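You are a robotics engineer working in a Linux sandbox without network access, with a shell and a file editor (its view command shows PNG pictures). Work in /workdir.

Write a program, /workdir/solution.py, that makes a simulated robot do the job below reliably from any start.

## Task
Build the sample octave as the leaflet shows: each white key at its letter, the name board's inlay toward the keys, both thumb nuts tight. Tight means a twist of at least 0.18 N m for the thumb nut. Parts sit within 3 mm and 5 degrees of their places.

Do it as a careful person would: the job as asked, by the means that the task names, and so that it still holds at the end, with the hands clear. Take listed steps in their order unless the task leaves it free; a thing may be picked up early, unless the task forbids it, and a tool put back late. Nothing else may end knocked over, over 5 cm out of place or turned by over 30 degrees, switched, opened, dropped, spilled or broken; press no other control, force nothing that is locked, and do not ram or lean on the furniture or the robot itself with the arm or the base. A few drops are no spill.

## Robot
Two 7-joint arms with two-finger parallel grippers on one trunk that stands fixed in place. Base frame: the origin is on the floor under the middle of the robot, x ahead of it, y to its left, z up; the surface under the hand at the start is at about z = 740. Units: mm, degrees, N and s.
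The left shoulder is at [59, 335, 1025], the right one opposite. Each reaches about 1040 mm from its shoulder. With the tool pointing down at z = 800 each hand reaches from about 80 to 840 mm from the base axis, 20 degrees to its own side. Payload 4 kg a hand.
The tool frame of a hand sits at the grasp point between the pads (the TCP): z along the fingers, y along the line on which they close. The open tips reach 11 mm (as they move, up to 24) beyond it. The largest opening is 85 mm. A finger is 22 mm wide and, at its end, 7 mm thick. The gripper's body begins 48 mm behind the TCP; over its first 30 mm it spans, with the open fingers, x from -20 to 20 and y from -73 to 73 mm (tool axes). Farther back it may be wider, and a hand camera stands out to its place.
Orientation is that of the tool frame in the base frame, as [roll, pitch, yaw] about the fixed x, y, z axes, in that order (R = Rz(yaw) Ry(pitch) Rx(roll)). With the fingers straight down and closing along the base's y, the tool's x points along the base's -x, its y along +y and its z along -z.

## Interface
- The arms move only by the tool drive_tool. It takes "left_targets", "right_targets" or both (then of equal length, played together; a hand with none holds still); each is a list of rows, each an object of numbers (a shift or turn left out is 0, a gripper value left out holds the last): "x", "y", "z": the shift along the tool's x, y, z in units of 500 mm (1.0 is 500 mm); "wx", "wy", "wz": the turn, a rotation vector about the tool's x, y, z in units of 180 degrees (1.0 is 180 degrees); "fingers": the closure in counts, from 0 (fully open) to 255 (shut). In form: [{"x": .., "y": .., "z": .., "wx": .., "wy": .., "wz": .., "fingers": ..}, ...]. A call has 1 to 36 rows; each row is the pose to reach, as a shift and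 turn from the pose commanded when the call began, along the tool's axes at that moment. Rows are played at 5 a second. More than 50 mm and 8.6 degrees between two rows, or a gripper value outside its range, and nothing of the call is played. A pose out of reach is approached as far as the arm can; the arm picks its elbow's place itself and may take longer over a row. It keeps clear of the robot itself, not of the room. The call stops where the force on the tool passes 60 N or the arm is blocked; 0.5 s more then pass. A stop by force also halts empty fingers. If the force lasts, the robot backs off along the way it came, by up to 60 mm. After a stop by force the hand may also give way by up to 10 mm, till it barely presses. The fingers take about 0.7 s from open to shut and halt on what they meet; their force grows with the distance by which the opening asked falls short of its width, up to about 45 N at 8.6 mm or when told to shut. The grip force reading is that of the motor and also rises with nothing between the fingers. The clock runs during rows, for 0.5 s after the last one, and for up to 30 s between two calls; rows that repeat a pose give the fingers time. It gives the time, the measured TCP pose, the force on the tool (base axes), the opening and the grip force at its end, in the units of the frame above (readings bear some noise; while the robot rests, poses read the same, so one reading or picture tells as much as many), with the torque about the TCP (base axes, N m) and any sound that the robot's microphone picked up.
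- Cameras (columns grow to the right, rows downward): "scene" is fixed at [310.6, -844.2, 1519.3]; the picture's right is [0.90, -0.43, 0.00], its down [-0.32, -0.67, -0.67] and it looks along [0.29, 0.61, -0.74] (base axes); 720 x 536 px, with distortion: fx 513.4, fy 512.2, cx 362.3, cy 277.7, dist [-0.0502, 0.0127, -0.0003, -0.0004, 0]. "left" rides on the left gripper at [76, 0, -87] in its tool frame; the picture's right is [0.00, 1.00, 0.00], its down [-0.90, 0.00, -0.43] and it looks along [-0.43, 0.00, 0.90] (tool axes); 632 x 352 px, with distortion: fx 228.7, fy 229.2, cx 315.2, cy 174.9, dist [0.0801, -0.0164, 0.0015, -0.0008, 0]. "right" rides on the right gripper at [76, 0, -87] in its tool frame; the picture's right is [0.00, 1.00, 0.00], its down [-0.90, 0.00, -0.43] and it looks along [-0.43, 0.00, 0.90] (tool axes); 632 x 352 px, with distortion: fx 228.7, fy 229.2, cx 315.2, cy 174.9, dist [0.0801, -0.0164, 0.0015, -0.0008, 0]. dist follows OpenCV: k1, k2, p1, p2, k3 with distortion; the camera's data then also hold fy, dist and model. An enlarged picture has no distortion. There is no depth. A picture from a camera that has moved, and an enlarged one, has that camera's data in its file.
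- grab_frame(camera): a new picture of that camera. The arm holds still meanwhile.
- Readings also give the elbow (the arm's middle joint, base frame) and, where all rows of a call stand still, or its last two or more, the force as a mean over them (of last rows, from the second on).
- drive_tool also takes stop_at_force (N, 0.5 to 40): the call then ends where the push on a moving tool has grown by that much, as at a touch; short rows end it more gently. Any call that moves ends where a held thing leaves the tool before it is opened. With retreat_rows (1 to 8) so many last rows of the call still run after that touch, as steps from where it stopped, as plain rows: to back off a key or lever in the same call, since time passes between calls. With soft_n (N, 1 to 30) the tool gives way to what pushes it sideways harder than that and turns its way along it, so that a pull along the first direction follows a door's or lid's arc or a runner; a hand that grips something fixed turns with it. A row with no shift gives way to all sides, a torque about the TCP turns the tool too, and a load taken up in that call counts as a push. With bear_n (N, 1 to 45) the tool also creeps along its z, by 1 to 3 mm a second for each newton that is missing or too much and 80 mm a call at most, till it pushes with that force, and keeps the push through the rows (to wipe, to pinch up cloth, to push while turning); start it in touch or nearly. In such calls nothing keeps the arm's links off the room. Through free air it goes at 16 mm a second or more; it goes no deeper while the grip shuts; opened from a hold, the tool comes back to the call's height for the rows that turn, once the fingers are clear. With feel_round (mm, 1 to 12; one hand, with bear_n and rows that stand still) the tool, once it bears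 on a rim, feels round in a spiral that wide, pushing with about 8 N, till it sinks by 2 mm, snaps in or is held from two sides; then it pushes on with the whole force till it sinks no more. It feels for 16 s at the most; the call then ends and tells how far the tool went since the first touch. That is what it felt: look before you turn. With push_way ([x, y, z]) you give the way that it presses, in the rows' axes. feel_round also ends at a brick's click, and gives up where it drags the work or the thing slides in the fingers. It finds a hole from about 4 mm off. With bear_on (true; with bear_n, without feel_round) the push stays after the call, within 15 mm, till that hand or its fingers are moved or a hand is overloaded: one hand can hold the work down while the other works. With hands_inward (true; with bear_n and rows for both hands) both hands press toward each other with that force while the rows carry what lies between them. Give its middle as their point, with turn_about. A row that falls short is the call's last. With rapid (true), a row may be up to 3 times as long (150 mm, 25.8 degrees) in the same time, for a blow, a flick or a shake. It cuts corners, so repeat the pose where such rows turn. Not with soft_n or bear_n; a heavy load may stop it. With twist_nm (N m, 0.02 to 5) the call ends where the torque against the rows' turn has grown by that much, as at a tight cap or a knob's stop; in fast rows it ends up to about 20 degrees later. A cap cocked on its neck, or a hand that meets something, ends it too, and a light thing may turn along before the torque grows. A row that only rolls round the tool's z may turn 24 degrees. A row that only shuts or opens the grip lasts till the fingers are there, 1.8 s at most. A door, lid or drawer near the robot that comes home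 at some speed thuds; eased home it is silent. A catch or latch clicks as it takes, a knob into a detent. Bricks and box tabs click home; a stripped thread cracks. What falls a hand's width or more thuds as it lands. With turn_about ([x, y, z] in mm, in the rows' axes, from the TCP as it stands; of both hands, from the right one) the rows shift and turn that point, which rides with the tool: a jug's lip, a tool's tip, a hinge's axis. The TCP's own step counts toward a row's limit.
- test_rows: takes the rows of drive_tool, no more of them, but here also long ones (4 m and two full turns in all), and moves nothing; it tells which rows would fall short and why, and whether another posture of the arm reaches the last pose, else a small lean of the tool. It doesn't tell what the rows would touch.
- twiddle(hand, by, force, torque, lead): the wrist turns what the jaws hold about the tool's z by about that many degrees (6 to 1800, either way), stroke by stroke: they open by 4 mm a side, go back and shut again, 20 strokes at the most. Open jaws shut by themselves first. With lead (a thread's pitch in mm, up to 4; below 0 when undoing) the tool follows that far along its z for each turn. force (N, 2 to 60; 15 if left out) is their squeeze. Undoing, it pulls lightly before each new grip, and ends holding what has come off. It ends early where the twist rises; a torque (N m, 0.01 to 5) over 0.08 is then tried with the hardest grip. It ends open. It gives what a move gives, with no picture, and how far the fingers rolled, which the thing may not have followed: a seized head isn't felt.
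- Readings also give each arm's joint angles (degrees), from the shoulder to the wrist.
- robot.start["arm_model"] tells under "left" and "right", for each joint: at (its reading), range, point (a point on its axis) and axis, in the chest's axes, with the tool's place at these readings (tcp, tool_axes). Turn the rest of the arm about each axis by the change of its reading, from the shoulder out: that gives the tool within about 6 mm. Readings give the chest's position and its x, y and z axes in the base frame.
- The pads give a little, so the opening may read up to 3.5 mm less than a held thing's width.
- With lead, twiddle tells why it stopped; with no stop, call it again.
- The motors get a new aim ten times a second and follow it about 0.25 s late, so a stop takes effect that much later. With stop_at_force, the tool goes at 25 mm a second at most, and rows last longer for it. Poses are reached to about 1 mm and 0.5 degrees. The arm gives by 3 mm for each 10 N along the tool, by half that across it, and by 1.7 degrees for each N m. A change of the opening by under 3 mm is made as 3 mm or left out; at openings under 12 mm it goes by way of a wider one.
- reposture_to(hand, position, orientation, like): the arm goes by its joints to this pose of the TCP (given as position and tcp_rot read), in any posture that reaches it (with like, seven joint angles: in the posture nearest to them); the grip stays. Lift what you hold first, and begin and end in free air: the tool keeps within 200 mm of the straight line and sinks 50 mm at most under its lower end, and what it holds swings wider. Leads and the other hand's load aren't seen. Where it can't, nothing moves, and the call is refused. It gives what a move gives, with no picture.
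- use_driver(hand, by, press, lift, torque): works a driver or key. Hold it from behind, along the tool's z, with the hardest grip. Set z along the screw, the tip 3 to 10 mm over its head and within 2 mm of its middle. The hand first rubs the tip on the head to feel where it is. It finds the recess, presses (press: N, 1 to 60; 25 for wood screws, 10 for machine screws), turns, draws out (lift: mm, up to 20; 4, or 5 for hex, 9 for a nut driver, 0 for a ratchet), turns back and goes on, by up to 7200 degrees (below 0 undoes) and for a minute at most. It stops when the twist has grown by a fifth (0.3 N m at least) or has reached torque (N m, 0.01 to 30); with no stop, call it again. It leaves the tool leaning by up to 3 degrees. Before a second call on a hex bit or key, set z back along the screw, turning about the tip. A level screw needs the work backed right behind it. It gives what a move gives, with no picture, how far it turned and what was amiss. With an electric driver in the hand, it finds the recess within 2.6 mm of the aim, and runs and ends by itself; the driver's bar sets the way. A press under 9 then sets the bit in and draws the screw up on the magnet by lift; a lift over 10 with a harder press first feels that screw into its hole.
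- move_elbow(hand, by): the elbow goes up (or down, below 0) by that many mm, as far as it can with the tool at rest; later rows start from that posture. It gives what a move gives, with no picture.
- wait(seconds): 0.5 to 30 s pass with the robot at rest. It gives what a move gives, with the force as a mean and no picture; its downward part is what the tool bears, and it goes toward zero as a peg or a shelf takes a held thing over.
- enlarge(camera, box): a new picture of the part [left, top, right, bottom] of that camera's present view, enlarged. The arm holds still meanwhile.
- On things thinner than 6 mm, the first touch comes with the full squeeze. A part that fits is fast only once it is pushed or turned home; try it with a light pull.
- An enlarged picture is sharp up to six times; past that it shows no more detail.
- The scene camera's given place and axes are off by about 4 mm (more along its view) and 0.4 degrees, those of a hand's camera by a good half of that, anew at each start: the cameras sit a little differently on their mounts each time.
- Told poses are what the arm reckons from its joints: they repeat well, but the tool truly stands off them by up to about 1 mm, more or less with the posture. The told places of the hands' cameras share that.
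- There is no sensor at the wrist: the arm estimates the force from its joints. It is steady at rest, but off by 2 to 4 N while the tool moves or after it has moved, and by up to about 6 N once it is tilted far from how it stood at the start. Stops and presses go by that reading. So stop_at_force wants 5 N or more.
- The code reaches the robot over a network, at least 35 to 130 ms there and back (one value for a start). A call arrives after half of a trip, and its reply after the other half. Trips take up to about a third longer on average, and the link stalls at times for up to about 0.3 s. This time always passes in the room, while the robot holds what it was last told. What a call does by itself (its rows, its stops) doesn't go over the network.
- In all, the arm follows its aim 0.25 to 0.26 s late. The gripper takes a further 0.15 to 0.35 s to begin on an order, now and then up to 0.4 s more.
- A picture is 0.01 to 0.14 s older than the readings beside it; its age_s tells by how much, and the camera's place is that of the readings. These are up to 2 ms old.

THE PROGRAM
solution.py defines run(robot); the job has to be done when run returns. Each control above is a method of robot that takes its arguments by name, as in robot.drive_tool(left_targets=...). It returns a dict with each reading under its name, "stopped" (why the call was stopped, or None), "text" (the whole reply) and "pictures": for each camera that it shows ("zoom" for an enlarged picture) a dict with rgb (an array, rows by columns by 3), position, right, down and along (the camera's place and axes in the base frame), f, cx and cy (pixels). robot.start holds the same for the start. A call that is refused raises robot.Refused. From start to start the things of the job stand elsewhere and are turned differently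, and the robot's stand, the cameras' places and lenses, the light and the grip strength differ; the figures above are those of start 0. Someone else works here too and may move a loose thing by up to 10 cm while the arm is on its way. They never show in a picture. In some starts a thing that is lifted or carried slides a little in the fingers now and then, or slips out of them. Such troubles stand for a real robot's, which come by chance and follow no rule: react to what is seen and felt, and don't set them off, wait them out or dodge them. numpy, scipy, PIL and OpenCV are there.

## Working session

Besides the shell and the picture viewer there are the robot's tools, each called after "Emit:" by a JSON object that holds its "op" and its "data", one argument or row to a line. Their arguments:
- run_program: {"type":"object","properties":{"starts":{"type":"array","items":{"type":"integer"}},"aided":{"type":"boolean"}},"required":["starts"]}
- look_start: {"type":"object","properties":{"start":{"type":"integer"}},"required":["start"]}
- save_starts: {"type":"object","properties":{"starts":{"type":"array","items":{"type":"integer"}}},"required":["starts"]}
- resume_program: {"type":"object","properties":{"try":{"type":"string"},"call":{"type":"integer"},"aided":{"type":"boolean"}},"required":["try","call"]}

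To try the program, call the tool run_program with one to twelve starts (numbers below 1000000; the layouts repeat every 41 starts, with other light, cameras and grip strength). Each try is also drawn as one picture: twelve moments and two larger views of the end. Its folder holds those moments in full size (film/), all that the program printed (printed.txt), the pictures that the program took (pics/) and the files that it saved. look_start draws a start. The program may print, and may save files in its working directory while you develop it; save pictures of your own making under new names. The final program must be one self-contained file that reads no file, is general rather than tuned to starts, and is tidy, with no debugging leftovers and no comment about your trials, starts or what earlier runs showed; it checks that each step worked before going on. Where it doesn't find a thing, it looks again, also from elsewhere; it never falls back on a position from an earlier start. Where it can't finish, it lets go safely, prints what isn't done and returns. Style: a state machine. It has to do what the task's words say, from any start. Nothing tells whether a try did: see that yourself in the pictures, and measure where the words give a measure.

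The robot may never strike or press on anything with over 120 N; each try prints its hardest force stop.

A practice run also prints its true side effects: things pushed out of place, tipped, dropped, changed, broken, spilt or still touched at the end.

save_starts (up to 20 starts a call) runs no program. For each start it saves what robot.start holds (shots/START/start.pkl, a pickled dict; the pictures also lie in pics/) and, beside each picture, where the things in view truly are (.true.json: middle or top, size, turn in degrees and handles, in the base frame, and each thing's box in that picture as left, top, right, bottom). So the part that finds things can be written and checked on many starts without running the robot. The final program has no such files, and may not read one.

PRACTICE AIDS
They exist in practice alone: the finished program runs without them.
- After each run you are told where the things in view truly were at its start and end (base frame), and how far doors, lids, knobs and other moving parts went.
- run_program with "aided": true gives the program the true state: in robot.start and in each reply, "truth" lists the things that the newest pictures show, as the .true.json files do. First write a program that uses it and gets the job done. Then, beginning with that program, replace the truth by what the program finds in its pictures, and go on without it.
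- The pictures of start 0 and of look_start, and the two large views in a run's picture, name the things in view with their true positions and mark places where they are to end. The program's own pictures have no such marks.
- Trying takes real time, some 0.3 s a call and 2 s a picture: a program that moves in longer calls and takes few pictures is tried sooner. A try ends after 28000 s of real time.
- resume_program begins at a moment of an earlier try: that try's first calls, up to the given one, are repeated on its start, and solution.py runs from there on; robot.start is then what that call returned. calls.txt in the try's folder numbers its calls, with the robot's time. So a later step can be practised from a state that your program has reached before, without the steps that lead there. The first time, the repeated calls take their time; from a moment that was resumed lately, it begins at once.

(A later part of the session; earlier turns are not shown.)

```bash
cd /workdir; cat src/e_chart.py src/f_bench.py
```

```text
# ----------------------------------------------------------------------------------- finding

ON_TABLE = (5, 5, 0.01, 0.001, 0.001, 2)
LEAST_RATING, FALLEN_ODDS = 0.2, 0.8
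LEAFLET_LEAN = 20


def tint(colours):
    """Colours as two hues and a brightness, on scales that suit the changes of the light."""
    red, green, blue = np.moveaxis(np.log(np.asarray(colours, np.float32) + 12), -1, 0)
    return np.stack([(red - green) / 0.085, (blue - green) / 0.13, (red + green + blue) / 0.8], -1)


def paint_shares(view):
    """For each paint, how likely each pixel is to show it, from 0 to 255."""
    samples = [(paint, COLOURS[paint]) for paint in ("table", "white", "wood", "black", "brass", "brown", "felt")]
    samples += [("table", (60, 80, 65)), ("black", (18, 20, 18)), ("black", (24, 37, 30)),
                ("black", (40, 38, 26)), ("black", (85, 85, 88)), ("black", (140, 140, 148)),
                ("brass", (255, 240, 120)), ("brass", (150, 105, 25)), ("brown", (65, 42, 32)),
                ("hole", (85, 76, 50)), ("red", (190, 45, 55))]
    tints = tint(view.image / view.camera.gain)
    likely = {}
    for paint, colour in samples:
        likely[paint] = np.maximum(likely.get(paint, 0), np.exp(-0.5 * ((tints - tint(colour)) ** 2).sum(-1)))
    total = sum(likely.values()) + 0.01
    return {paint: np.uint8(255 * value / total) for paint, value in likely.items()}


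def colour_gain(views):
    """The cast of a camera, from the green of the table in its views."""
    pixels = np.vstack([view.image[::4, ::4].reshape(-1, 3) for view in views])
    green = pixels[(pixels[:, 1] > 1.08 * pixels[:, [0, 2]].max(1)) & (pixels[:, 1] > 40)]
    return np.median(green, 0) / COLOURS["table"] if len(green) > 500 else np.ones(3)


@lru_cache(maxsize=None)
def stencil(shape):
    """Points on either side of a shape and points on its top, each as (paint, height, offset)."""
    offsets = np.random.default_rng(0).uniform(-shape.size / 2 - 8, shape.size / 2 + 8, (4000, 3))
    spots = (shape.middle + offsets) * (1, 1, 0)
    eye = np.array([0, 0, 1e5])
    distance, paint, _ = shape.cast(eye, unit(spots - eye))
    outside = np.maximum(shape.low[:, :2] - spots[:, None, :2], spots[:, None, :2] - shape.high[:, :2]).max(2)
    beside, rim = abs(outside.min(1) - 5.5) < 2.5, 24 * (shape.high[outside.argmin(1), 2] // 24)
    groups = [[("table", rim[k], offsets[k, :2]) for k in np.flatnonzero(beside & half)[:100]]
              for half in (offsets[:, 1] > 0, offsets[:, 1] < 0)]
    for index in np.unique(paint[paint > 0]):
        on = np.flatnonzero(paint == index)
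        if len(on) > 0.06 * np.count_nonzero(paint):
            groups.append([(PAINTS[index], 8 * round((eye[2] - distance[k]) / 8), offsets[k, :2]) for k in on[:200]])
    return groups


class Chart:
    """The table seen from above, pieced together from views, in square cells."""

    CELL = 2.0
    CORNER = np.array([0.0, -1100.0])
    SIZE = (650, 1100)

    def __init__(self, views):
        self.views, self.shares, self.weights, self.layers = views, [], [], {}
        for view in views:
            rows, columns = view.image.shape[:2]
            pixels = np.stack(np.meshgrid(np.arange(2, columns, 4.0), np.arange(2, rows, 4.0)), -1)
            rays = view.rays(pixels.reshape(-1, 2))
            weight = np.maximum(-rays[:, 2], 0) ** 10 * (view.cast([], rays)[1] > 0)
            self.weights.append(cv2.erode(np.float32(weight).reshape(pixels.shape[:2]), np.ones((5, 5))))
            self.shares.append(paint_shares(view))
        self.taken = np.zeros(self.SIZE, np.uint8)

    @classmethod
    def cells(cls, points):
        return np.clip(np.rint((points - cls.CORNER) / cls.CELL).astype(int), 0, np.array(cls.SIZE) - 1)

    def layer(self, paint, height):
        """How surely each cell shows that paint at that height; the table counts if any view shows it."""
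        if (paint, height) not in self.layers:
            best, total, weights = np.zeros((3, *self.SIZE), np.float32)
            plane = np.array([[0, self.CELL, self.CORNER[0]], [self.CELL, 0, self.CORNER[1]],
                              [0, 0, TABLE + height], [0, 0, 1]])
            for view, shares, weight in zip(self.views, self.shares, self.weights):
                lens = np.array([[view.focal, 0, view.centre[0]], [0, view.focal, view.centre[1]], [0, 0, 1]])
                shown, weight = (cv2.warpPerspective(image, lens @ inverse(view.pose)[:3] @ plane, self.SIZE[::-1],
                                                     flags=cv2.INTER_LINEAR | cv2.WARP_INVERSE_MAP)
                                 for image in (shares[paint], cv2.resize(weight, view.image.shape[1::-1])))
                np.maximum(best, shown * (weight > 1e-4), out=best)
                total += shown * weight
                weights += weight
            self.layers[paint, height] = (best if paint == "table" else total / (weights + 1e-6)) / 255
        return self.layers[paint, height]

    def take(self, body):
        """Marks the cells under a known body, so that nothing else is found there."""
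        for solid in body.shape.solids:
            corners = self.cells(moved(body.pose, np.vstack([solid.lower, solid.upper]))[:, :2])
            cv2.fillConvexPoly(self.taken, cv2.convexHull(np.int32(corners[:, ::-1])), 1)

    def scores(self, shape, spots, yaw, count):
        """How well the shape, turned by yaw, fits with its middle at each spot, by `count` points a group."""
        axes, start = upright(0, 0, 0, yaw)[:2, :2], self.cells(spots) @ (self.SIZE[1], 1)
        bare, free, means = self.layer("table", 0).ravel(), 1 - self.taken.ravel(), []
        for group in stencil(shape):
            total = 0
            for paint, height, point in group[:count]:
                cell = start + np.rint(axes @ point / self.CELL).astype(int) @ (self.SIZE[1], 1)
                value = self.layer(paint, height).take(cell, mode="clip")
                vacant, table = free.take(cell, mode="clip"), bare.take(cell, mode="clip")
                if paint == "table":
                    value = np.maximum(np.maximum(0.85 * value, table), 0.6 * (1 - vacant))
                else:
                    value = (0.2 + 0.8 * value) * (1 - table) * vacant
                total = total + value
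            means.append(total / len(group[:count]))
        means = [np.sqrt(means[0] * means[1]), *means[2:]]
        return np.prod(means, 0) ** (1 / len(means))

    def candidates(self, shape, count):
        """The best few places for an upright shape, as (score, pose), no two on the same spot."""
        size = shape.size
        stride = int(np.clip(size[1] / 12, 2, 4))
        paint, height, _ = min((point for group in stencil(shape)[2:] for point in group),
                               key=lambda point: np.linalg.norm(point[2]))
        likely = cv2.dilate(self.layer(paint, height), np.ones((2 * stride - 1,) * 2)) * (1 - self.taken)
        spots = np.argwhere(likely[::stride, ::stride] > 0.25) * stride * self.CELL + self.CORNER
        if not len(spots):
            return []
        step = 360 if shape.is_round else 360 / max(round(size[0] / 2), 36)
        yaws = np.arange(0, 360, step)
        rough = np.array([self.scores(shape, spots, yaw, 16) for yaw in yaws])
        best, found = rough.max(0), []
        while len(found) < count and best.max() > 0.2:
            spot, yaw = spots[best.argmax()], yaws[rough[:, best.argmax()].argmax()]
            axes = upright(0, 0, 0, yaw)[:2, :2]
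            around = np.mgrid[-size[0] / 8 - 2:size[0] / 8 + 3:2, -4:5:2].reshape(2, -1).T @ axes.T + spot
            turns = yaw + np.array([0, -0.5, 0.5, -1, 1]) * min(step, 4)
            fine = np.array([self.scores(shape, around, turn, 200) for turn in turns])
            turn, place = np.unravel_index(fine.argmax(), fine.shape)
            cell = self.cells(around[place]) * self.CELL + self.CORNER
            found.append((float(fine.max()), upright(*cell, TABLE, turns[turn]) @ pose(-shape.middle * (1, 1, 0))))
            best[(abs((spots - spot) @ axes) < size[:2] / 2 + (0, 6)).all(1)] = 0
        return sorted(found, key=lambda item: -item[0])

    def rate(self, shape, count, scene, earlier, either_way):
        """Bodies of this shape on the table, each with a rating of how well it shows.

        The `earlier` places of such bodies are tried as well as those that the chart suggests.
        """
        again = [(self.scores(shape, moved(place, shape.middle)[None, :2], yaw_of(place), 200)[0], place)
                 for place in earlier]
        for score, place in self.candidates(shape, count + 3) + again:
            trials = [Body(shape, place @ upright(0, 0, 0, yaw)) for yaw in (0, 180)[:1 + either_way]]
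            shown = [settle(body, self.views, scene, 12) for body in trials]
            if max(shown) < 0.6 and score > 0.45:
                shown = [settle(body, self.views, scene, 40) for body in trials]
            yield score * max(shown), trials[int(np.argmax(shown))]

    def find(self, shape, count, scene, earlier=(), either_way=False, fallen=()):
        """Up to `count` bodies of this shape or of one of its `fallen` shapes, the best shown first."""
        rated = list(self.rate(shape, count, scene, earlier, either_way))
        for other in fallen:
            rated += [(FALLEN_ODDS * rating, body) for rating, body in self.rate(other, 0, scene, (), True)]
        found = []
        for rating, body in sorted(rated, key=lambda item: -item[0]):
            if rating > LEAST_RATING and len(found) < count and all(
                    clearance(body.boxes(), other.boxes()) > -3 for other in found):
                found.append(body)
                self.take(body)
        return found

    def room(self):
        """The cells of the table that bear nothing but known bodies and lie well off its edges."""
        known = cv2.dilate(self.taken, np.ones((13, 13), np.uint8))
        clear = cv2.medianBlur(np.uint8(self.layer("table", 0) > 0.5) | known, 5)
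        return cv2.erode(clear, np.ones((13, 13), np.uint8))

    def leaflets(self):
        """A tall box for each large white sheet that stands on the table."""
        white = (self.layer("white", 0) > 0.3) & (self.layer("table", 0) < 0.5)
        white = cv2.morphologyEx(np.uint8(white) & (1 - self.taken), cv2.MORPH_CLOSE, np.ones((5, 5)))
        count, labels = cv2.connectedComponents(cv2.morphologyEx(white, cv2.MORPH_OPEN, np.ones((7, 7))))
        found = []
        for cells in (np.argwhere(labels == label) for label in range(1, count)):
            if len(cells) > 1500:
                (x, y), size, yaw = cv2.minAreaRect(np.float32(cells * self.CELL + self.CORNER))
                length, width = np.maximum(np.array(size) / 2 - LEAFLET_LEAN, 1)
                found.append(Body(Shape([box(-length, length, -width, width, 0, 300, "unknown")]),
                                  upright(x, y, TABLE, yaw)))
        return found


def settle(body, views, scene, extent):
    """Fits a body that stands on the table within `extent` of its pose; returns how well it shows."""
    sweep(body, views, scene, {0: (extent, 2), 1: (min(extent, 6), 2), 5: (2, 1) if extent < 20 else (9, 1.5)})
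    return fit([body], views, scene, ON_TABLE)


ROUND_BACK = [(2, 4), (-0.8, 4.1), (-3, 2.8), (-3.8, 0), (-3, -2.8), (-0.8, -4.1), (2, -4)]
STROKES = {
    "A": [[(-3.8, -4.6), (0, 4.3), (3.8, -4.6)], [(-2.5, -1.9), (2.5, -1.9)]],
    "B": [[(-3.4, 0.2), (1.5, 0.2), (3.3, 2.2), (1.8, 4.2), (-3.4, 4.2), (-3.4, -4.2), (2, -4.2),
           (3.7, -2), (1.5, 0.2)]],
    "C": [[(3.6, 2.4), *ROUND_BACK, (3.6, -2.4)]],
    "D": [[(-3.4, 4.2), (1, 4.1), (3.1, 2.5), (3.7, 0), (3.1, -2.5), (1, -4.1), (-3.4, -4.2), (-3.4, 4.2)]],
    "E": [[(3.8, 4.5), (-3.3, 4.5), (-3.3, -4.5), (3.8, -4.5)], [(-3.3, 0), (3.4, 0)]],
    "F": [[(3.8, 5), (-3.2, 5), (-3.2, -5.4)], [(-3.2, -0.3), (3.6, -0.3)]],
    "G": [[(3.4, 2.6), *ROUND_BACK, (3.7, -2.8), (3.7, -0.4), (0.6, -0.4)]],
}


def patches(body, views, middle, half_length, half_width):
    """The colours of a level patch on a body, four samples a mm, from the two best views."""
    x, y = np.meshgrid(np.arange(half_length, -half_length, -0.25),
                       np.arange(half_width, -half_width, -0.25), indexing="ij")
    points, centre = moved(body.pose, np.dstack([x, y, 0 * x]) + middle), moved(body.pose, middle)
    clear = [view for view in views if view.shows(view.project(centre), 12)
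             and view.cast([], unit(centre - view.pose[:3, 3])[None])[1][0] > 0]
    clear.sort(key=lambda view: np.linalg.norm(view.pose[:2, 3] - centre[:2]))
    return [view.colours(view.project(points)) for view in clear[:2]]


def groove_side(block, views):
    """Above 0 if the block's groove opens to its y: there its top is broken, opposite it is smooth."""
    votes = 0.0
    for patch in patches(block, views, (70, 0, 87.6), 12, 16):
        level = np.log(patch.mean(2) + 20)
        steps = abs(level[6:] - level[:-6])
        votes += np.log((steps[:, :20].mean() + 0.01) / (steps[:, -20:].mean() + 0.01))
    return votes


def felt_side(body, views):
    """Above 0 if a part that lies on its side has its strip of red felt on the side of its y."""
    votes = 0.0
    for patch in patches(body, views, (0, 0, body.shape.size[2] / 2), 70, body.shape.size[1] / 2 + 6):
        redness = np.median(np.log((patch[..., 0] + 10) / (patch[..., 1] + 10)), 0)
        votes += redness[:48].max() - redness[-48:].max()
    return votes


def inlay_side(board, views, scene):
    """Above 0 if the inlay is on the side of the board's y: there it outshines the wood beside it."""
    votes = 0.0
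    for view in views:
        slant = unit(moved(inverse(board.pose), view.pose[:3, 3]))[1]
        pixels = view.project(moved(board.pose, [(x, 3.8 * np.sign(slant), 25) for x in (-24, 0, 24)]))
        if view.shows(pixels).all() and np.isin(view.cast(scene, view.rays(pixels))[1], (BROWN, BRASS)).all():
            left, middle, right = np.log(view.colours(pixels[None])[0, :, 1] + 10)
            votes += slant * np.clip((middle - max(left, right)) / 0.2 - 1, -1, 1)
    return votes


def letter_scores(key, views):
    """How much the letter on a white key, and the side that its head stands out to, suit each name."""
    letters, heads = patches(key, views, (57, 0, 24.2), 11, 6), patches(key, views, (-152, 0, 25.7), 15, 22)
    scores = np.zeros(len(LETTERS))
    for index, letter in enumerate(LETTERS):
        glyph = np.ones((56, 38), np.float32)
        cv2.polylines(glyph, [np.int32(np.array(line) * (4, -4) + (19, 28)) for line in STROKES[letter]], False, 0, 6)
        glyph = cv2.GaussianBlur(glyph, (0, 0), 2.5)
        scores[index] += max((cv2.matchTemplate(patch.mean(2), glyph, cv2.TM_CCOEFF_NORMED).max()
                              for patch in letters), default=0)
        head = abs(np.arange(22, -22, -0.25) - head_offset(letter)) < 11.2
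        scores[index] += max((np.corrcoef(patch.mean((0, 2)), head)[0, 1] for patch in heads), default=0)
    return scores


# ------------------------------------------------------------------------------------- bench

PLAIN_NATURAL = natural_shape()


class Bench:
    """What is known of the table: the frame with all that is built on it, and the loose things."""

    def __init__(self):
        self.frame = Part("frame", FRAME, frame_shape(), [])
        self.to_do = kit()
        self.built = []
        self.stand = None
        self.leaflets = []
        self.chart = None
        self.room = None

    def loose(self):
        return [part for part in self.to_do if part.pose is not None]

    def bodies(self, *without):
        known = [self.frame, *self.loose(), self.stand, *self.leaflets]
        return [body for body in known if body is not None and body not in without]

    def boxes(self, *without):
        return np.vstack([body.boxes() for body in self.bodies(*without)])

    def has_room(self, body):
        """Whether the table lies under all of the body, free of unknown things."""
        low, high = body.shape.low.min(0), body.shape.high.max(0)
        x, y = np.meshgrid(np.linspace(low[0], high[0], 9), np.linspace(low[1], high[1], 3))
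        cells = Chart.cells(moved(body.pose, np.stack([x, y, 0 * x], -1))[..., :2])
        return bool(self.room[cells[..., 0], cells[..., 1]].all())

    def build_on(self, part, seat):
        self.to_do.remove(part)
        self.built.append((part, seat))
        self.frame.shape = Shape(self.frame.shape.solids + placed(part.shape, seat))

    def find_frame(self, views):
        self.chart = Chart(views)
        found = self.chart.find(self.frame.shape, 1, [], [] if self.frame.pose is None else [self.frame.pose])
        for body in found:
            self.frame.pose = body.pose
        return bool(found)

    def find_parts(self):
        """Finds anew all that is still to be built in; what doesn't show is left without a pose."""
        earlier = [(part.kind, upright(*part.pose[:2, 3], TABLE, yaw_of(part.pose))) for part in self.loose()]
        self.stand, self.leaflets = None, []
        for part in self.to_do:
            part.lay(0)
            part.pose = None
        finders = {NATURAL: self.find_naturals, BLOCK: self.find_blocks, BOARD: self.find_board}
        for kind in (NATURAL, SHARP, RAIL, BLOCK, SLIP, BOARD, NUT):
            parts = [part for part in self.to_do if part.kind is kind]
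            if parts:
                finders.get(kind, self.find_alike)(parts, [place for its_kind, place in earlier if its_kind is kind])
        for part in self.loose():
            if part.turn == 90 and part.lies[0].kind in (RAIL, BOARD) and felt_side(part, self.chart.views) < 0:
                part.pose = part.pose @ upright(0, 0, 0, 180)
        self.leaflets, self.room = self.chart.leaflets(), self.chart.room()
        self.chart = None

    def find_alike(self, parts, earlier, shape=None, suit=None, either_way=False):
        """Finds parts of one kind, fallen ones too after the first survey.

        `suit` tells for an upright body how well it suits each of the parts.
        """
        shape = shape or parts[0].shape
        turns = {lie.shape: turn for turn, lie in lies(parts[0].kind, shape).items()}
        fallen = [] if self.room is None else list(turns)[1:]
        found = self.chart.find(shape, len(parts), self.bodies(), earlier, either_way, fallen)
        scores = np.zeros((len(found), len(parts)))
        for row, body in zip(scores, found):
            row += suit(body) if suit and body.shape is shape else 0
        for row, column in zip(*linear_sum_assignment(-scores)):
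            parts[column].lay(turns[found[row].shape])
            parts[column].pose = found[row].pose

    def find_naturals(self, parts, earlier):
        columns = [LETTERS.index(part.name[-1]) for part in parts]
        self.find_alike(parts, earlier, PLAIN_NATURAL, lambda body: letter_scores(body, self.chart.views)[columns])

    def find_blocks(self, parts, earlier):
        """The blocks differ only in the side of their grooves, which face the keys."""
        inward = -np.sign([part.seats[0][1, 3] for part in parts])
        self.find_alike(parts, earlier, suit=lambda body: groove_side(body, self.chart.views) * inward, either_way=True)

    def find_board(self, parts, earlier):
        """The name board is in its stand or on the table; its inlay tells its front."""
        board, stand = parts[0], stand_shape()
        in_stand = Shape(stand.solids + placed(board.shape, upright(0, 0, STAND_FLOOR)))
        for body in self.chart.find(in_stand, 1, self.bodies(), earlier):
            self.stand, board.pose = Body(stand, body.pose), raised(body.pose, STAND_FLOOR)
        if board.pose is None:
            self.find_alike(parts, earlier)
            self.stand = next(iter(self.chart.find(stand, 1, self.bodies())), None)
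        if board.pose is not None and not board.turn and inlay_side(board, self.chart.views, self.bodies()) < 0:
            board.pose = board.pose @ upright(0, 0, 0, 180)

    def reread(self, key, view):
        """Whether a close view shows another key's letter on it; the two then trade their places."""
        scores = dict(zip(LETTERS, letter_scores(key, [view])))
        best = max(scores, key=scores.get)
        for other in self.to_do:
            if other.name == f"key {best}" and scores[best] > scores[key.name[-1]] + 0.15:
                key.pose, other.pose = other.pose, key.pose
                key.lay(other.turn)
                other.lay(0)
                return True
        return False

    def other_way_up(self, nut, view):
        """Whether a close view shows the nut the other way up than was thought; it is then laid so."""
        this, other = (Body(nut.lies[turn].shape, nut.pose) for turn in (nut.turn, 180 - nut.turn))
        if settle(other, [view], self.bodies(nut), 6) < settle(this, [view], self.bodies(nut), 6) + 0.1:
            return False
        nut.lay(180 - nut.turn)
        nut.pose = other.pose
        return True
```

```bash
cd /workdir; cat src/g_arms.py src/h_plan.py
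```

```text
# -------------------------------------------------------------------------------------- arms

UPPER_ARM, FOREARM, WRIST = 421.0, 314.0, 310.0
LONGEST_SPAN = 724.0
CAMERA_PLACE = np.array([76.0, 0.0, -87.0])
CAMERA_AIM = unit(np.array([-0.32, 0.0, 0.95]))
WHOLE_VIEW, FAR_VIEW = (0, 0, 632, 352), (136, 20, 496, 220)
SHUT = 255


class Trouble(Exception):
    """Something didn't go as planned; the robot has to get clear and look afresh."""


def attitude(yaw, tilt=0.0, roll=0.0):
    """Fingers down and the camera towards `yaw`; with a tilt the fingers point that way, too."""
    return pose(turn=(0, 0, yaw)) @ pose(turn=(roll, 0, 0)) @ pose(turn=(0, -tilt, 0)) @ np.diag([1.0, -1, -1, 1])


def shoulder_to_wrist(hand, tool):
    return tool[:3, 3] - WRIST * tool[:3, 2] - (59, 335 * SIDE[hand], 1025)


def heading(hand, tool):
    """The yaw of the tool, counted within the range of the wrist, and its angle to the arm."""
    arm = shoulder_to_wrist(hand, tool)
    bearing = np.degrees(np.arctan2(arm[1], arm[0]))
    twist = wrapped(np.degrees(np.arctan2(tool[0, 1], -tool[1, 1])) - bearing)
    return bearing + twist, twist


def reaches(hand, tool):
    """Whether the arm gets there with its elbow up and its wrist neither straight nor wound up."""
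    arm = shoulder_to_wrist(hand, tool)
    span = np.linalg.norm(arm)
    if not 300 < span < LONGEST_SPAN - 6 or arm[0] < 60 or abs(heading(hand, tool)[1]) > 152:
        return False
    forearm = np.arcsin(arm[2] / span) - np.arccos((span ** 2 + FOREARM ** 2 - UPPER_ARM ** 2) / (2 * span * FOREARM))
    fingers = np.arctan2(tool[2, 2], tool[:2, 2] @ unit(arm[:2]))
    return 4 < np.degrees(forearm - fingers) < 108


def lifted(hand, tool, height):
    """The pose that much higher, drawn in towards the shoulder if the arm is too short for it."""
    tool = raised(tool, height)
    arm = shoulder_to_wrist(hand, tool)
    excess = np.linalg.norm(arm[:2]) - np.sqrt(max(LONGEST_SPAN ** 2 - arm[2] ** 2, 0))
    return pose(-max(excess, 0) * unit(arm * (1, 1, 0))) @ tool if height > 0 else tool


def between(hand, start, end, shares):
    """Poses on the straight way, turning about the vertical the way round that the wrist can."""
    yaws = [heading(hand, tool)[0] for tool in (start, end)]
    leans = [pose(turn=(0, 0, -yaw)) @ tool for yaw, tool in zip(yaws, (start, end))]
    change = turn_of(inverse(leans[0]) @ leans[1])
    poses = []
    for share in shares:
        tool = pose(turn=(0, 0, yaws[0] + share * (yaws[1] - yaws[0]))) @ leans[0] @ pose(turn=share * change)
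        tool[:3, 3] = start[:3, 3] + share * (end[:3, 3] - start[:3, 3])
        poses.append(tool)
    return poses


def way(hand, start, end, pace):
    """A pose for each row of a move that begins and ends gently; pace 1 is the arm's fastest."""
    samples = [start, *between(hand, start, end, (0.25, 0.5, 0.75, 1))]
    turn = sum(np.linalg.norm(turn_of(inverse(a) @ b)) for a, b in zip(samples, samples[1:]))
    rows = max(np.linalg.norm(end[:3, 3] - start[:3, 3]) / 47, turn / 8) / pace
    if rows <= 1:
        return [end]
    speeds = np.r_[0.5, np.ones(int(np.ceil(rows)) - 1), 0.5]
    return between(hand, start, end, np.cumsum(speeds) / speeds.sum())


def rows_for(start, poses):
    steps = (inverse(start) @ tool for tool in poses)
    return [dict(zip(("x", "y", "z", "wx", "wy", "wz"), map(float, np.r_[step[:3, 3] / 500, turn_of(step) / 180])))
            for step in steps]


def viewpoint(hand, target, distance, yaw=0.0, roll=0.0):
    """A pose within reach from which the hand's camera looks down at the target, or None."""
    for tilt in (18, 8, 28, -2, 38, -12, 48):
        tool = attitude(yaw, tilt, roll)
        tool[:3, 3] = target - tool[:3, :3] @ (CAMERA_PLACE + distance * CAMERA_AIM)
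        if reaches(hand, tool):
            return tool
    return None


def rest_pose(hand):
    return pose((470, 520 * SIDE[hand], 1030)) @ attitude(0, 10)


class Arms:
    """The robot's controls, in poses."""

    def __init__(self, robot):
        self.robot, self.reading = robot, robot.start
        self.cameras = {hand: Camera() for hand in HANDS}

    def call(self, control, **arguments):
        try:
            self.reading = {**self.reading, **getattr(self.robot, control)(**arguments)}
        except self.robot.Refused as refusal:
            raise Trouble(f"{control} was refused: {refusal}") from None
        return self.reading

    def tool(self, hand):
        turn = Rotation.from_euler("xyz", self.reading[f"{hand}_tcp_rot"], degrees=True)
        return pose(self.reading[f"{hand}_position"], turn.as_rotvec(degrees=True))

    def opening(self, hand):
        return float(self.reading[f"{hand}_width"])

    def unfold(self, hand):
        """Brings the arm to rest in its working posture, elbow up and camera on the far side."""
        self.call("reposture_to", hand=hand, position=rest_pose(hand)[:3, 3].tolist(), orientation=[180, -10, 0],
                  like=[-27 * SIDE[hand], 10, 0, 105, 0, 55, 0])

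    def wound_up(self, hand):
        """Whether the arm has drifted from its working posture."""
        angles = self.reading[f"{hand}_joint angles"]
        return angles[1] < 0 or abs(angles[2]) > 45

    def drive(self, ways, opening=None, **options):
        """Plays the poses given for each hand; returns why that was stopped, if it was."""
        length = max(map(len, ways.values())) + 1
        ways = {hand: poses + poses[-1:] * (length - len(poses)) for hand, poses in ways.items()}
        for chunk in np.array_split(np.arange(length), 1 + length // 23):
            targets = {f"{hand}_targets": rows_for(self.tool(hand), [poses[k] for k in chunk])
                       for hand, poses in ways.items()}
            if opening is not None:
                for rows in targets.values():
                    rows[0]["fingers"] = closure(opening)
            if self.call("drive_tool", **targets, **options)["stopped"]:
                return self.reading["stopped"]
        return None

    def travel(self, routes, pace=1.0, opening=None):
        """Takes each hand through its waypoints in free air."""
        ways = {}
        for hand, route in routes.items():
            stops = [self.tool(hand), *route]
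            ways[hand] = [tool for a, b in zip(stops, stops[1:]) for tool in way(hand, a, b, pace)]
        stopped = self.drive(ways, opening)
        if stopped:
            raise Trouble(stopped)
        for hand, route in routes.items():
            miss = inverse(self.tool(hand)) @ route[-1]
            if np.linalg.norm(miss[:3, 3]) > 12 or np.linalg.norm(turn_of(miss)) > 4:
                raise Trouble(f"the {hand} arm fell short")

    def move(self, hand, *route, pace=1.0, opening=None):
        self.travel({hand: route}, pace, opening)

    def feel(self, hand, target, force):
        """Moves slowly until the target or a touch; returns how far above the target it ends."""
        self.drive({hand: way(hand, self.tool(hand), target, 0.12)}, stop_at_force=force)
        return self.tool(hand)[2, 3] - target[2, 3]

    def set_fingers(self, hand, opening):
        self.call("drive_tool", **{f"{hand}_targets": [{"fingers": closure(opening)}]})

    def look(self, hand, window=WHOLE_VIEW):
        picture = self.call("enlarge", camera=hand, box=list(window))["pictures"]["zoom"]
        return View(picture, self.cameras[hand], Body(hand_shape(round(self.opening(hand))), self.tool(hand)))


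def closure(opening):
    """The finger counts for an opening in mm."""
    return int(round(np.interp(opening, (0, 11.2, 21.2, 31.5, 45.2, 65.2, 85), (SHUT, 220, 190, 160, 120, 60, 0))))


# ---------------------------------------------------------------------------------- planning

HOVER, SAG, UNKNOWN_HEIGHT = 62.0, 10.0, 85.0
TILTS = (0, 8, -8, 16, -16, 24, -24, 32, -32, 40, -40, 48, 56)

# tool: the pose of the TCP in the part's axes. seat: the target in the frame's axes, or None
# for a place on the table. release: how far above the target the fingers have to let go.
# drawn: whether the part slides there on the table.
Grip = namedtuple("Grip", "hand tool opening cost")
Transfer = namedtuple("Transfer", "part grip target seat release drawn", defaults=(None, 0, False))


def hand_boxes(tool, opening):
    return Body(hand_shape(round(opening)), tool).boxes()


@lru_cache(maxsize=None)
def grips(kind, shape, spots=None):
    """Every grip that a part offers, the surest first."""
    axes = upright(NATURAL_PIN + 8.85, 0, 0, 90) if kind is FRAME else np.eye(4)
    own, found = Body(shape, np.eye(4)).boxes(), []
    for (rank, x), (shallow, (level, most_tilt)) in itertools.product(enumerate(spots or kind.spots), enumerate(kind.levels)):
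        top = shape.top(moved(axes, (x, 0, 0))[:2])
        for yaw, tilt in itertools.product(range(0, 360, 45 if kind is NUT else 180), TILTS):
            corner = 10 * np.clip(tilt / 24, -1, 1)
            tool = axes @ pose((x, 0, level)) @ attitude(yaw, tilt) @ pose((corner, 0, -fingertip(kind.width)))
            if abs(tilt) <= most_tilt and top > level + 6.5 and clearance(hand_boxes(tool, 85), own) > 0:
                end_hidden = kind in (RAIL, BLOCK, SLIP, BOARD) and (x > 0) != (yaw == 0)
                cost = 3 * rank + abs(tilt) / 3 + (tilt < 0) + 2 * shallow + 9 * end_hidden
                found += [Grip(hand, tool, kind.width + spare, cost + extra)
                          for hand in HANDS for spare, extra in ((14, 0), (8, 2), (5, 7))]
    return sorted(found, key=lambda grip: grip.cost)


def in_reach(grip, where):
    return all(reaches(grip.hand, raised(where @ grip.tool, height)) for height in (0, HOVER + 15))


def can_grip(part, grip, where, obstacles):
    """Whether the hand can come down on the part at that pose with its fingers open."""
    return in_reach(grip, where) and all(
        clearance(hand_boxes(raised(where @ grip.tool, height), grip.opening), obstacles) > 1.5
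        for height in (0, 25, 50))


def release_height(part, grip, target, obstacles):
    """How far above its seat the part must be let go for the fingers to stay clear, or None."""
    if not in_reach(grip, target) or part.kind is NUT and abs(grip.tool[2, 2]) < 0.999:
        return None
    for height in (0, 3, 6, 9.2, 10.5):
        boxes = hand_boxes(raised(target @ grip.tool, height + part.kind.give), part.kind.width + 2)
        if clearance(boxes, obstacles) > 0.5:
            return height
    return None


class Planner:
    """Finds the next transfer that brings a part nearer to its seat."""

    def __init__(self, bench):
        self.bench = bench

    def picks(self, part, *without):
        obstacles = self.bench.boxes(part, *without)
        return [grip for grip in grips(part.kind, part.shape) if can_grip(part, grip, part.pose, obstacles)]

    def fittings(self, part, choice):
        """The transfers onto the frame that these grips allow, the best first."""
        obstacles, rated = self.bench.boxes(part), []
        for grip, seat in itertools.product(choice, part.seats):
            target = self.bench.frame.pose @ seat
            release = release_height(part, grip, target, obstacles)
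            if release is not None:
                turn = heading(grip.hand, target @ grip.tool)[0] - heading(grip.hand, part.pose @ grip.tool)[0]
                strain = sum(np.linalg.norm(shoulder_to_wrist(grip.hand, where @ grip.tool)) / 150
                             + abs(heading(grip.hand, where @ grip.tool)[1]) / 40 for where in (part.pose, target))
                rated.append((grip.cost + release / 2 + abs(turn) / 60 + strain,
                              Transfer(part, grip, target, seat, release)))
        return [transfer for _, transfer in sorted(rated, key=lambda item: item[0])]

    def free_places(self, part, yaws):
        """Places on the table with room for the part, the nearest first."""
        obstacles, here = self.bench.boxes(part), part.pose[:3, 3]
        berth = 20 + part.shape.high[:, 2].max() / 3
        places = [upright(x, y, TABLE, yaw) for x in range(260, 760, 40) for y in range(-720, 721, 40) for yaw in yaws]
        for place in sorted(places, key=lambda place: np.linalg.norm(place[:3, 3] - here)):
            body = Body(part.shape, place)
            if self.bench.has_room(body) and clearance(body.boxes(), obstacles, 60) > berth:
                yield place

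    def set_down(self, part, choice, yaws, suits):
        """A transfer with one of these grips to the nearest free place that suits, or None."""
        obstacles = self.bench.boxes(part)
        for place in self.free_places(part, yaws):
            grip = next((grip for grip in choice if can_grip(part, grip, place, obstacles)), None)
            if grip is not None and suits(place):
                return Transfer(part, grip, place)
        return None

    def next_transfer(self, part):
        choice = self.picks(part)
        if not choice:
            return self.make_way(part) or self.draw_out(part)
        direct = self.fittings(part, choice)
        if direct and direct[0].grip.cost < 14:
            return direct[0]
        return self.by_way_of_table(part, choice) or (direct[0] if direct else None)

    def by_way_of_table(self, part, choice):
        """Sets the part down where it can be gripped anew in a way that suits its seat."""
        obstacles = self.bench.boxes(part)
        sure = [grip for grip in grips(part.kind, part.shape) if grip.cost < 8]
        second = [transfer.grip for transfer in self.fittings(part, sure)]
        own, final = yaw_of(part.pose), yaw_of(self.bench.frame.pose @ part.seats[0])
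        return self.set_down(part, choice[:90], (own, final, final + 90, final - 90), lambda place: any(
            can_grip(part, grip, place, obstacles) for grip in second[:60]))

    def make_way(self, part):
        """Moves aside the loose part that keeps the hand from this one, or else one of its huddle."""
        others = [other for other in self.bench.loose() if other is not part]
        others.sort(key=lambda other: clearance(other.boxes(), part.boxes(), 150))
        huddle = [other for other in others if clearance(other.boxes(), part.boxes(), 150) < 80]
        for movers in [[other] for other in others[:4]] + [huddle]:
            for wanted in self.picks(part, *movers)[:1]:
                needed = hand_boxes(part.pose @ wanted.tool, wanted.opening)
                transfer = next(filter(None, (self.aside(other, needed) for other in movers)), None)
                if transfer:
                    return transfer
        return None

    def draw_out(self, part):
        """Slides a part that can't be lifted where it lies: by an end, or askew if it is too far out."""
        others, everything = self.bench.boxes(part, self.bench.stand), self.bench.boxes()
        least_gap = min(3, clearance(part.boxes(), others) - 1)
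        plain = grips(part.kind, part.shape)
        ends, tips = (grips(part.kind, part.shape, tuple(part.shape.middle[0] + (part.shape.size[0] / 2 - inset) * side
                                                         for side in (-1, 1))) for inset in (22, -2))
        for skew, grip in itertools.chain(itertools.product([0], plain + ends + tips),
                                          itertools.product((15, -15, 25, -25, 35, -35, 45, -45), plain + ends)):
            swing = pose(grip.tool[:3, 3]) @ upright(0, 0, 0, skew) @ pose(-grip.tool[:3, 3])
            askew = grip._replace(tool=swing @ grip.tool, opening=85 if skew else grip.opening + 12)
            if not can_grip(part, askew, part.pose, everything):
                continue
            inward = -unit(shoulder_to_wrist(grip.hand, part.pose @ askew.tool) * (1, 1, 0))
            for direction in (inward, np.sign(grip.tool[0, 3]) * part.pose[:3, 0]):
                for distance in range(0, 250, 25):
                    target = pose(distance * direction) @ part.pose @ swing
                    stages = [Body(part.shape, stage).boxes() for stage in (target, target @ swing)]
                    if clearance(np.vstack(stages), others) < least_gap or not in_reach(askew, target @ inverse(swing)):
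                        break
                    if any(can_grip(part, second, target, others) for second in plain if second.cost < 16):
                        return Transfer(part, askew, target, drawn=True)
        return None

    def aside(self, part, needed):
        """A transfer that takes the part well clear of the boxes that are needed."""
        own = yaw_of(part.pose)
        return self.set_down(part, self.picks(part)[:90], (own, own + 90, own - 90),
                             lambda place: clearance(Body(part.shape, place).boxes(), needed, 30) > 25)

    def frame_transfer(self):
        """Draws the frame near enough for upright hands to reach all over it; None if it is."""
        frame = self.bench.frame
        nuts = [part.pose[1, 3] - frame.pose[1, 3] for part in self.bench.loose() if part.kind is NUT]
        turner = "left" if sum(nuts) > 0 else "right"
        needs = [(turner, (POST_X, side * FLANK_Y, 125)) for side in (1, -1) if nuts]
        needs += [(hand, (NATURAL_PIN - 20, -75 * SIDE[hand], 125)) for hand in HANDS]
        for distance in range(0, 300, 10):
            if all(np.linalg.norm(shoulder_to_wrist(
                    hand, pose(moved(frame.pose, point) - (distance, 0, 0)) @ attitude(0))) < 692
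                    for hand, point in needs):
                break
        if distance < 30:
            return None
        obstacles, options = self.bench.boxes(frame, *self.bench.leaflets), []
        for aside in sorted(range(-40, 41, 8), key=abs):
            sweep_boxes = np.vstack([Body(frame.shape, pose((-distance * k / 8, aside * k / 8, 0)) @ frame.pose).boxes()[:1]
                                     for k in range(1, 9)])
            options.append((clearance(sweep_boxes, obstacles), pose((-distance, aside, 0)) @ frame.pose, sweep_boxes))
        gap, target, sweep_boxes = max(options, key=lambda option: option[0])
        if gap < 2:
            return self.aside(min(self.bench.loose(), key=lambda part: clearance(part.boxes(), sweep_boxes)), sweep_boxes)
        choice = [grip for grip in self.picks(frame) if in_reach(grip, target)]
        if not choice:
            return None
        return Transfer(frame, min(choice, key=lambda grip: grip.cost + abs(heading(
            grip.hand, target @ grip.tool)[1]) / 40), target, drawn=True)

    def route(self, hand, start, end, opening, part=None, hold=None):
        """Waypoints up and across, no higher than the hand and what it holds need."""
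        obstacles = self.bench.boxes(part)
        shares = np.linspace(0, 1, 4 + int(np.linalg.norm(end[:3, 3] - start[:3, 3]) / 25
                                           + abs(heading(hand, end)[0] - heading(hand, start)[0]) / 6))
        for level in np.arange(min(start[2, 3], end[2, 3]), TABLE + 330, 12):
            above = [lifted(hand, tool, max(level - tool[2, 3], 0)) for tool in (start, end)]
            tools = between(hand, *above, shares)
            loads = [Body(part.shape, raised(tool @ inverse(hold), -SAG)) for tool in tools if part is not None]
            boxes = [hand_boxes(tool, opening) for tool in tools] + [load.boxes() for load in loads]
            if clearance(np.vstack(boxes), obstacles) > 5.5 and all(
                    load.pose[2, 3] > TABLE + UNKNOWN_HEIGHT or self.bench.has_room(load) for load in loads):
                return above
        raise Trouble("there is no free way")
```

```bash
cd /workdir; cat src/i_job.py
```

```text
# --------------------------------------------------------------------------------------- job

class State(Enum):
    UNFOLD = auto()
    CALIBRATE = auto()
    SURVEY = auto()
    CHOOSE = auto()
    APPROACH = auto()
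    GRIP = auto()
    DRAW = auto()
    LIFT = auto()
    CARRY = auto()
    AIM = auto()
    LOWER = auto()
    THREAD = auto()
    SCREW = auto()
    RELEASE = auto()
    CHECK = auto()
    RECOVER = auto()
    FINISH = auto()
    DONE = auto()


PAD_VIEWS = ((500, 330), (540, 420), (580, 240))
SURVEY_ROWS = ((760, 42), (660, 25), (560, 12), (480, -6))
SURVEY_COLUMNS = {"left": (540, 370, 200, 30), "right": (-140, -310, -480, -650)}
SURVEY_SHIFTS = (0, 55, -55)
MOST_TRIES, MOST_SURVEYS, MOST_SEARCHES = 8, 30, 3
NUT_TORQUE, NUT_PITCH, LEAST_NUT_TURNS, MOST_TWIDDLES = 0.3, 1.0, 3.5, 7
NUT_NUDGES = ((0, 0), (0, 0), (0, 1.5), (0, -1.5), (1.5, 0), (-1.5, 0))
SEATED = 6.5
MOST_MISSES = 2


class Job:
    """The state machine: each state is a method that returns the next state."""

    def __init__(self, robot):
        self.arms, self.bench = Arms(robot), Bench()
        self.planner = Planner(self.bench)
        self.transfer = None
        self.hold = None
        self.likeness = None
        self.target = None
        self.misses = 0
        self.surveys = 0
        self.searches = 0

    def run(self, state=State.UNFOLD):
        while state is not State.DONE:
            try:
                state = getattr(self, state.name.lower())()
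            except Trouble as trouble:
                print(f"{state.name.lower()}: {trouble}")
                state = State.FINISH if state is State.RECOVER else State.RECOVER

    # ---- helpers

    def go(self, hand, end, opening):
        """Takes an empty hand to a pose, over whatever is in the way."""
        wide = max(opening, self.arms.opening(hand))
        self.arms.move(hand, *self.planner.route(hand, self.arms.tool(hand), end, wide), end, opening=opening)

    def rest(self, hand):
        if np.linalg.norm((self.arms.tool(hand) - rest_pose(hand))[:3, 3]) > 30:
            self.go(hand, rest_pose(hand), 85)
        if self.arms.wound_up(hand):
            self.arms.unfold(hand)

    def look_over_table(self, shift):
        """Pictures of the whole table, both hands moving abreast."""
        views = []
        for row, (x, tilt) in enumerate(SURVEY_ROWS):
            for column in (0, 1, 2, 3) if row % 2 == 0 else (3, 2, 1, 0):
                routes = {}
                for hand in HANDS:
                    tool = attitude(0, tilt)
                    tool[:3, 3] = (x, SURVEY_COLUMNS[hand][column] + shift, 1120) - tool[:3, :3] @ CAMERA_PLACE
                    routes[hand] = [tool]
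                self.arms.travel(routes, opening=85)
                views += [self.arms.look(hand, FAR_VIEW) for hand in HANDS]
        return views

    def find_frame_in(self, view, *scene):
        """The frame's pose as this view shows it, errors of the view included."""
        frame = self.bench.frame
        seen = Body(frame.shape, frame.pose)
        scene = [*self.bench.bodies(frame, self.transfer.part), *scene]
        sweep(seen, [view], scene, {0: (6, 1.5), 1: (6, 1.5), 5: (1.5, 0.75)}, (170, 0, 0))
        if fit([seen], [view], scene, (3, 3, 1, 0.1, 0.1, 1), pivot=(170, 0, DECK)) < SHOWS_WELL:
            raise Trouble("the frame is not where it was")
        frame.pose = upright(*seen.pose[:2, 3], TABLE, yaw_of(seen.pose))
        return seen.pose

    def measure_hold(self, view):
        """Finds where the part lies in the fingers; it may have slid, and a key's tail may have sunk."""
        part = self.transfer.part
        hold, shown = self.likeness.find(view)
        if shown < (0.36 if part.kind in (NATURAL, SHARP) else 0.15):
            raise Trouble(f"the {part.name} doesn't show in the hand as it was gripped")
        self.hold = hold
        return Body(part.shape, view.tool @ inverse(hold))

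    def confirm(self, view, extent):
        """Fits the part to be taken; the more often a survey has found it, the less has to show."""
        part = self.transfer.part
        if settle(part, [view], self.bench.bodies(), extent) < SHOWS_WELL - 0.04 * (part.tries - 1):
            raise Trouble(f"the {part.name} is not where it was")

    def holding(self):
        part, grip = self.transfer[:2]
        return abs(self.arms.opening(grip.hand) - part.kind.width) < 3.5

    def check_grip(self):
        if not self.holding():
            raise Trouble(f"the {self.transfer.part.name} left the fingers")

    def retry(self, hover, most):
        """Backs off to aim again, unless the part has missed its place too often."""
        self.misses += 1
        self.arms.move(self.transfer.grip.hand, hover, pace=0.3)
        if self.misses >= most:
            raise Trouble(f"the {self.transfer.part.name} doesn't go home")
        return State.AIM

    # ---- states

    def unfold(self):
        for hand in reversed(HANDS):
            self.arms.unfold(hand)
        return State.CALIBRATE

    def calibrate(self):
        """Learns how each camera sits on its hand, from the finger pads in its picture."""
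        for hand in HANDS:
            for x, y in PAD_VIEWS:
                self.arms.move(hand, pose((x, y * SIDE[hand], 1030)) @ attitude(0, 15), opening=85)
                if align_camera(self.arms.look(hand)):
                    break
        return State.SURVEY

    def survey(self):
        self.surveys += 1
        if self.surveys > MOST_SURVEYS:
            return State.FINISH
        views = self.look_over_table(SURVEY_SHIFTS[(self.surveys - 1) % len(SURVEY_SHIFTS)])
        for camera in self.arms.cameras.values():
            camera.gain = colour_gain([view for view in views if view.camera is camera])
        first = self.bench.room is None
        self.searches += 1
        if not self.bench.find_frame(views):
            return State.SURVEY if self.searches < MOST_SEARCHES else State.FINISH
        if first:
            fit([self.bench.frame], views, [], ON_TABLE, cameras=list(self.arms.cameras.values()))
            self.bench.find_frame(views)
        self.bench.find_parts()
        if len(self.bench.loose()) < len(self.bench.to_do) and self.searches < MOST_SEARCHES:
            return State.SURVEY
        return State.CHOOSE

    def choose(self):
        if not self.bench.to_do or self.bench.to_do[0].tries >= MOST_TRIES:
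            return State.FINISH
        part = self.bench.to_do[0]
        if part.pose is None:
            return State.SURVEY if self.searches < MOST_SEARCHES else State.FINISH
        frame = self.bench.frame
        self.transfer = None if self.bench.built or frame.tries >= MOST_TRIES else self.planner.frame_transfer()
        (frame if self.transfer else part).tries += 1
        self.transfer = self.transfer or self.planner.next_transfer(part)
        if self.transfer is None:
            print(f"choose: there is no way to take the {part.name}")
            return State.SURVEY if self.searches < MOST_SEARCHES else State.FINISH
        self.misses = self.searches = 0
        return State.APPROACH

    def approach(self):
        """Hovers over the part and makes sure that it and its neighbours are where they were."""
        part, grip = self.transfer[:2]
        for hand in HANDS:
            if hand != grip.hand or self.arms.wound_up(hand):
                self.rest(hand)
        self.go(grip.hand, raised(part.pose @ grip.tool, HOVER), grip.opening)
        view = self.arms.look(grip.hand)
        self.confirm(view, 6)
        return State.CHOOSE if part.kind is NATURAL and self.bench.reread(part, view) else State.GRIP

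    def grip(self):
        part, grip = self.transfer[:2]
        if self.arms.feel(grip.hand, part.pose @ grip.tool, 8) > 2.5:
            raise Trouble(f"the hand met something on its way to the {part.name}")
        self.arms.set_fingers(grip.hand, 0)
        if self.transfer.drawn and self.arms.opening(grip.hand) > part.kind.width - 3.5:
            return State.DRAW
        if not self.holding():
            raise Trouble(f"the fingers did not close on the {part.name}")
        view = self.arms.look(grip.hand)
        self.confirm(view, 2)
        self.likeness = Likeness(part, view, moved(grip.tool, (0, 0, fingertip(part.kind.width) - 5)))
        self.hold = self.likeness.hold
        return State.LIFT

    def draw(self):
        """Slides the frame, or a part that is too far out to be lifted, over the table."""
        part, grip, target = self.transfer[:3]
        start = self.arms.tool(grip.hand)
        self.arms.drive({grip.hand: way(grip.hand, start, target @ inverse(part.pose) @ start, 0.25)})
        drawn = self.arms.tool(grip.hand) @ inverse(start) @ part.pose
        part.pose = upright(*drawn[:2, 3], part.pose[2, 3], yaw_of(drawn))
        if part is not self.bench.frame:
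            return State.RECOVER
        self.arms.set_fingers(grip.hand, grip.opening)
        self.arms.move(grip.hand, lifted(grip.hand, self.arms.tool(grip.hand), 110), pace=0.6)
        self.find_frame_in(self.arms.look(grip.hand))
        return State.CHOOSE

    def hover_over(self, target):
        """The tool's pose with the part just clear of all that lies round its target."""
        part, obstacles = self.transfer.part, self.bench.boxes(self.transfer.part)
        heights = np.arange(110, 9, -2.0)
        clear = [clearance(Body(part.shape, raised(target, height)).boxes(), obstacles) > 6.5 for height in heights]
        return raised(target @ self.hold, heights[max(np.argmin([*clear, False]) - 1, 0)])

    def route_from(self, start):
        part, grip, target = self.transfer[:3]
        return self.planner.route(grip.hand, start, self.hover_over(target), part.kind.width, part, self.hold)

    def lift(self):
        """Raises the part straight up, and sees how it hangs before it passes over anything."""
        hand = self.transfer.grip.hand
        start = raised(self.arms.tool(hand), 20)
        top = self.route_from(start)[0]
        self.arms.move(hand, start, pace=0.25)
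        self.arms.move(hand, top, pace=0.7)
        self.measure_hold(self.arms.look(hand))
        return State.CARRY

    def carry(self):
        hand = self.transfer.grip.hand
        self.arms.move(hand, *self.route_from(self.arms.tool(hand)), pace=0.7)
        self.check_grip()
        return State.AIM

    def aim(self):
        """Measures the held part and the frame in one picture, and lines the part up."""
        part, grip, target, seat = self.transfer[:4]
        for _ in range(3):
            view, tool = self.arms.look(grip.hand), self.arms.tool(grip.hand)
            held = self.measure_hold(view)
            if seat is not None:
                target = self.find_frame_in(view, held) @ seat
            self.target = target @ self.hold
            hover = self.hover_over(target)
            self.arms.move(grip.hand, hover, pace=0.4)
            change = inverse(tool) @ hover
            if np.linalg.norm(change[:3, 3]) < 6 and np.linalg.norm(turn_of(change)) < 1.5:
                break
        return State.THREAD if part.kind is NUT and seat is not None else State.LOWER

    def lower(self):
        part, grip, _, _, release = self.transfer[:5]
        start = self.arms.tool(grip.hand)
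        short = self.arms.feel(grip.hand, raised(self.target, release - (0 if release else 2)), 8)
        self.check_grip()
        return State.RELEASE if short < 5 else self.retry(start, MOST_MISSES)

    def thread(self):
        """Starts the nut on its stud, and tries it with a light pull before the fingers open."""
        hand = self.transfer.grip.hand
        start = self.arms.tool(hand)
        self.arms.feel(hand, upright(*NUT_NUDGES[self.misses], 0) @ self.target, 6)
        turned = self.arms.tool(hand) @ inverse(self.hold) @ upright(0, 0, -1.5, -120) @ self.hold
        self.arms.move(hand, turned)
        short = -self.arms.feel(hand, raised(turned, 12), 8)
        self.check_grip()
        return State.SCREW if short > 6 else self.retry(start, len(NUT_NUDGES))

    def screw(self):
        """Runs the nut down its stud; one that is tight too soon sits askew and is run off again."""
        part, grip = self.transfer[:2]
        rolled = 0.0
        for _ in range(MOST_TWIDDLES):
            reply = self.arms.call("twiddle", hand=grip.hand, by=1500, force=20, torque=NUT_TORQUE, lead=NUT_PITCH)
            rolled += abs(reply["fingers rolled"])
            if "rose to the torque" in reply["text"] or "nothing" in reply["text"]:
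                break
        if "rose to the torque" not in reply["text"]:
            raise Trouble(f"the {part.name} doesn't get tight")
        if rolled > 360 * LEAST_NUT_TURNS:
            return State.RELEASE
        self.arms.call("twiddle", hand=grip.hand, by=-min(rolled + 480, 1800), force=45, lead=-NUT_PITCH)
        self.arms.set_fingers(grip.hand, 0)
        raise Trouble(f"the {part.name} got tight too soon")

    def release(self):
        part, grip, target, seat = self.transfer[:4]
        self.arms.set_fingers(grip.hand, grip.opening if seat is None else part.kind.width + 4)
        self.hold, part.pose = None, target if seat is None else self.bench.frame.pose @ seat
        self.arms.move(grip.hand, raised(self.arms.tool(grip.hand), HOVER), pace=0.4)
        if seat is not None:
            return State.CHECK
        return State.RECOVER if self.misses else State.CHOOSE

    def check(self):
        """Looks at the part from the side, where a part that sits too high shows out of line."""
        part, grip, _, seat = self.transfer[:4]
        middle = moved(part.pose, part.shape.middle)
        corners = np.vstack([part.shape.low, part.shape.high])
        yaw = 0 if part.kind is NUT else heading(grip.hand, part.pose @ grip.tool)[0]
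        tools = (viewpoint(grip.hand, middle, 230, yaw, roll * SIDE[grip.hand]) for roll in (-24, 24, -12, 12, 0))
        for tool in [tool for tool in tools if tool is not None][:3]:
            self.go(grip.hand, tool, 85)
            view = self.arms.look(grip.hand)
            part.pose = place = self.find_frame_in(view, part) @ seat
            sweep(part, [view], self.bench.bodies(), {2: (14, 1.5), 4: (4, 0.5)})
            shown = fit([part], [view], self.bench.bodies(), (1, 0.2, 4, 0.2, 2, 0.1))
            error = np.linalg.norm(moved(part.pose, corners) - moved(place, corners), axis=1).max()
            if shown > SHOWS_WELL and error < SEATED:
                if part.kind is BOARD and inlay_side(part, [view], self.bench.bodies()) < -0.2:
                    part.pose = place @ upright(0, 0, 0, 180)
                else:
                    self.bench.build_on(part, seat)
                return State.CHOOSE
        if shown < SHOWS_WELL:
            raise Trouble(f"the {part.name} doesn't show in its place")
        print(f"check: the {part.name} is {error:.0f} mm off its seat")
        return State.CHOOSE

    def recover(self):
        """Puts back what the hand still holds, failing that sets it down, and gets the hand clear."""
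        if self.transfer is None:
            return State.SURVEY
        part, grip = self.transfer[:2]
        if self.hold is not None and self.holding():
            if self.transfer.target is not part.pose:
                self.transfer, self.misses = Transfer(part, grip, part.pose), 1
                return State.CARRY
            tool = self.arms.tool(grip.hand)
            self.arms.feel(grip.hand, raised(tool, (part.pose @ grip.tool - tool)[2, 3]), 8)
        self.hold = None
        self.arms.set_fingers(grip.hand, max(grip.opening, self.arms.opening(grip.hand)))
        tool = self.arms.tool(grip.hand)
        self.arms.move(grip.hand, *(lifted(grip.hand, tool, height) for height in (HOVER, 2 * HOVER)), pace=0.4)
        self.rest(grip.hand)
        self.transfer = None
        return State.SURVEY

    def finish(self):
        for hand in HANDS if self.bench.frame.pose is not None else ():
            try:
                self.rest(hand)
            except Trouble as trouble:
                print(f"finish: {trouble}")
        if self.bench.to_do:
            print("Not done:", ", ".join(part.name for part in self.bench.to_do))
        else:
            print("The octave is built.")
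        return State.DONE


def run(robot):
    Job(robot).run()
```

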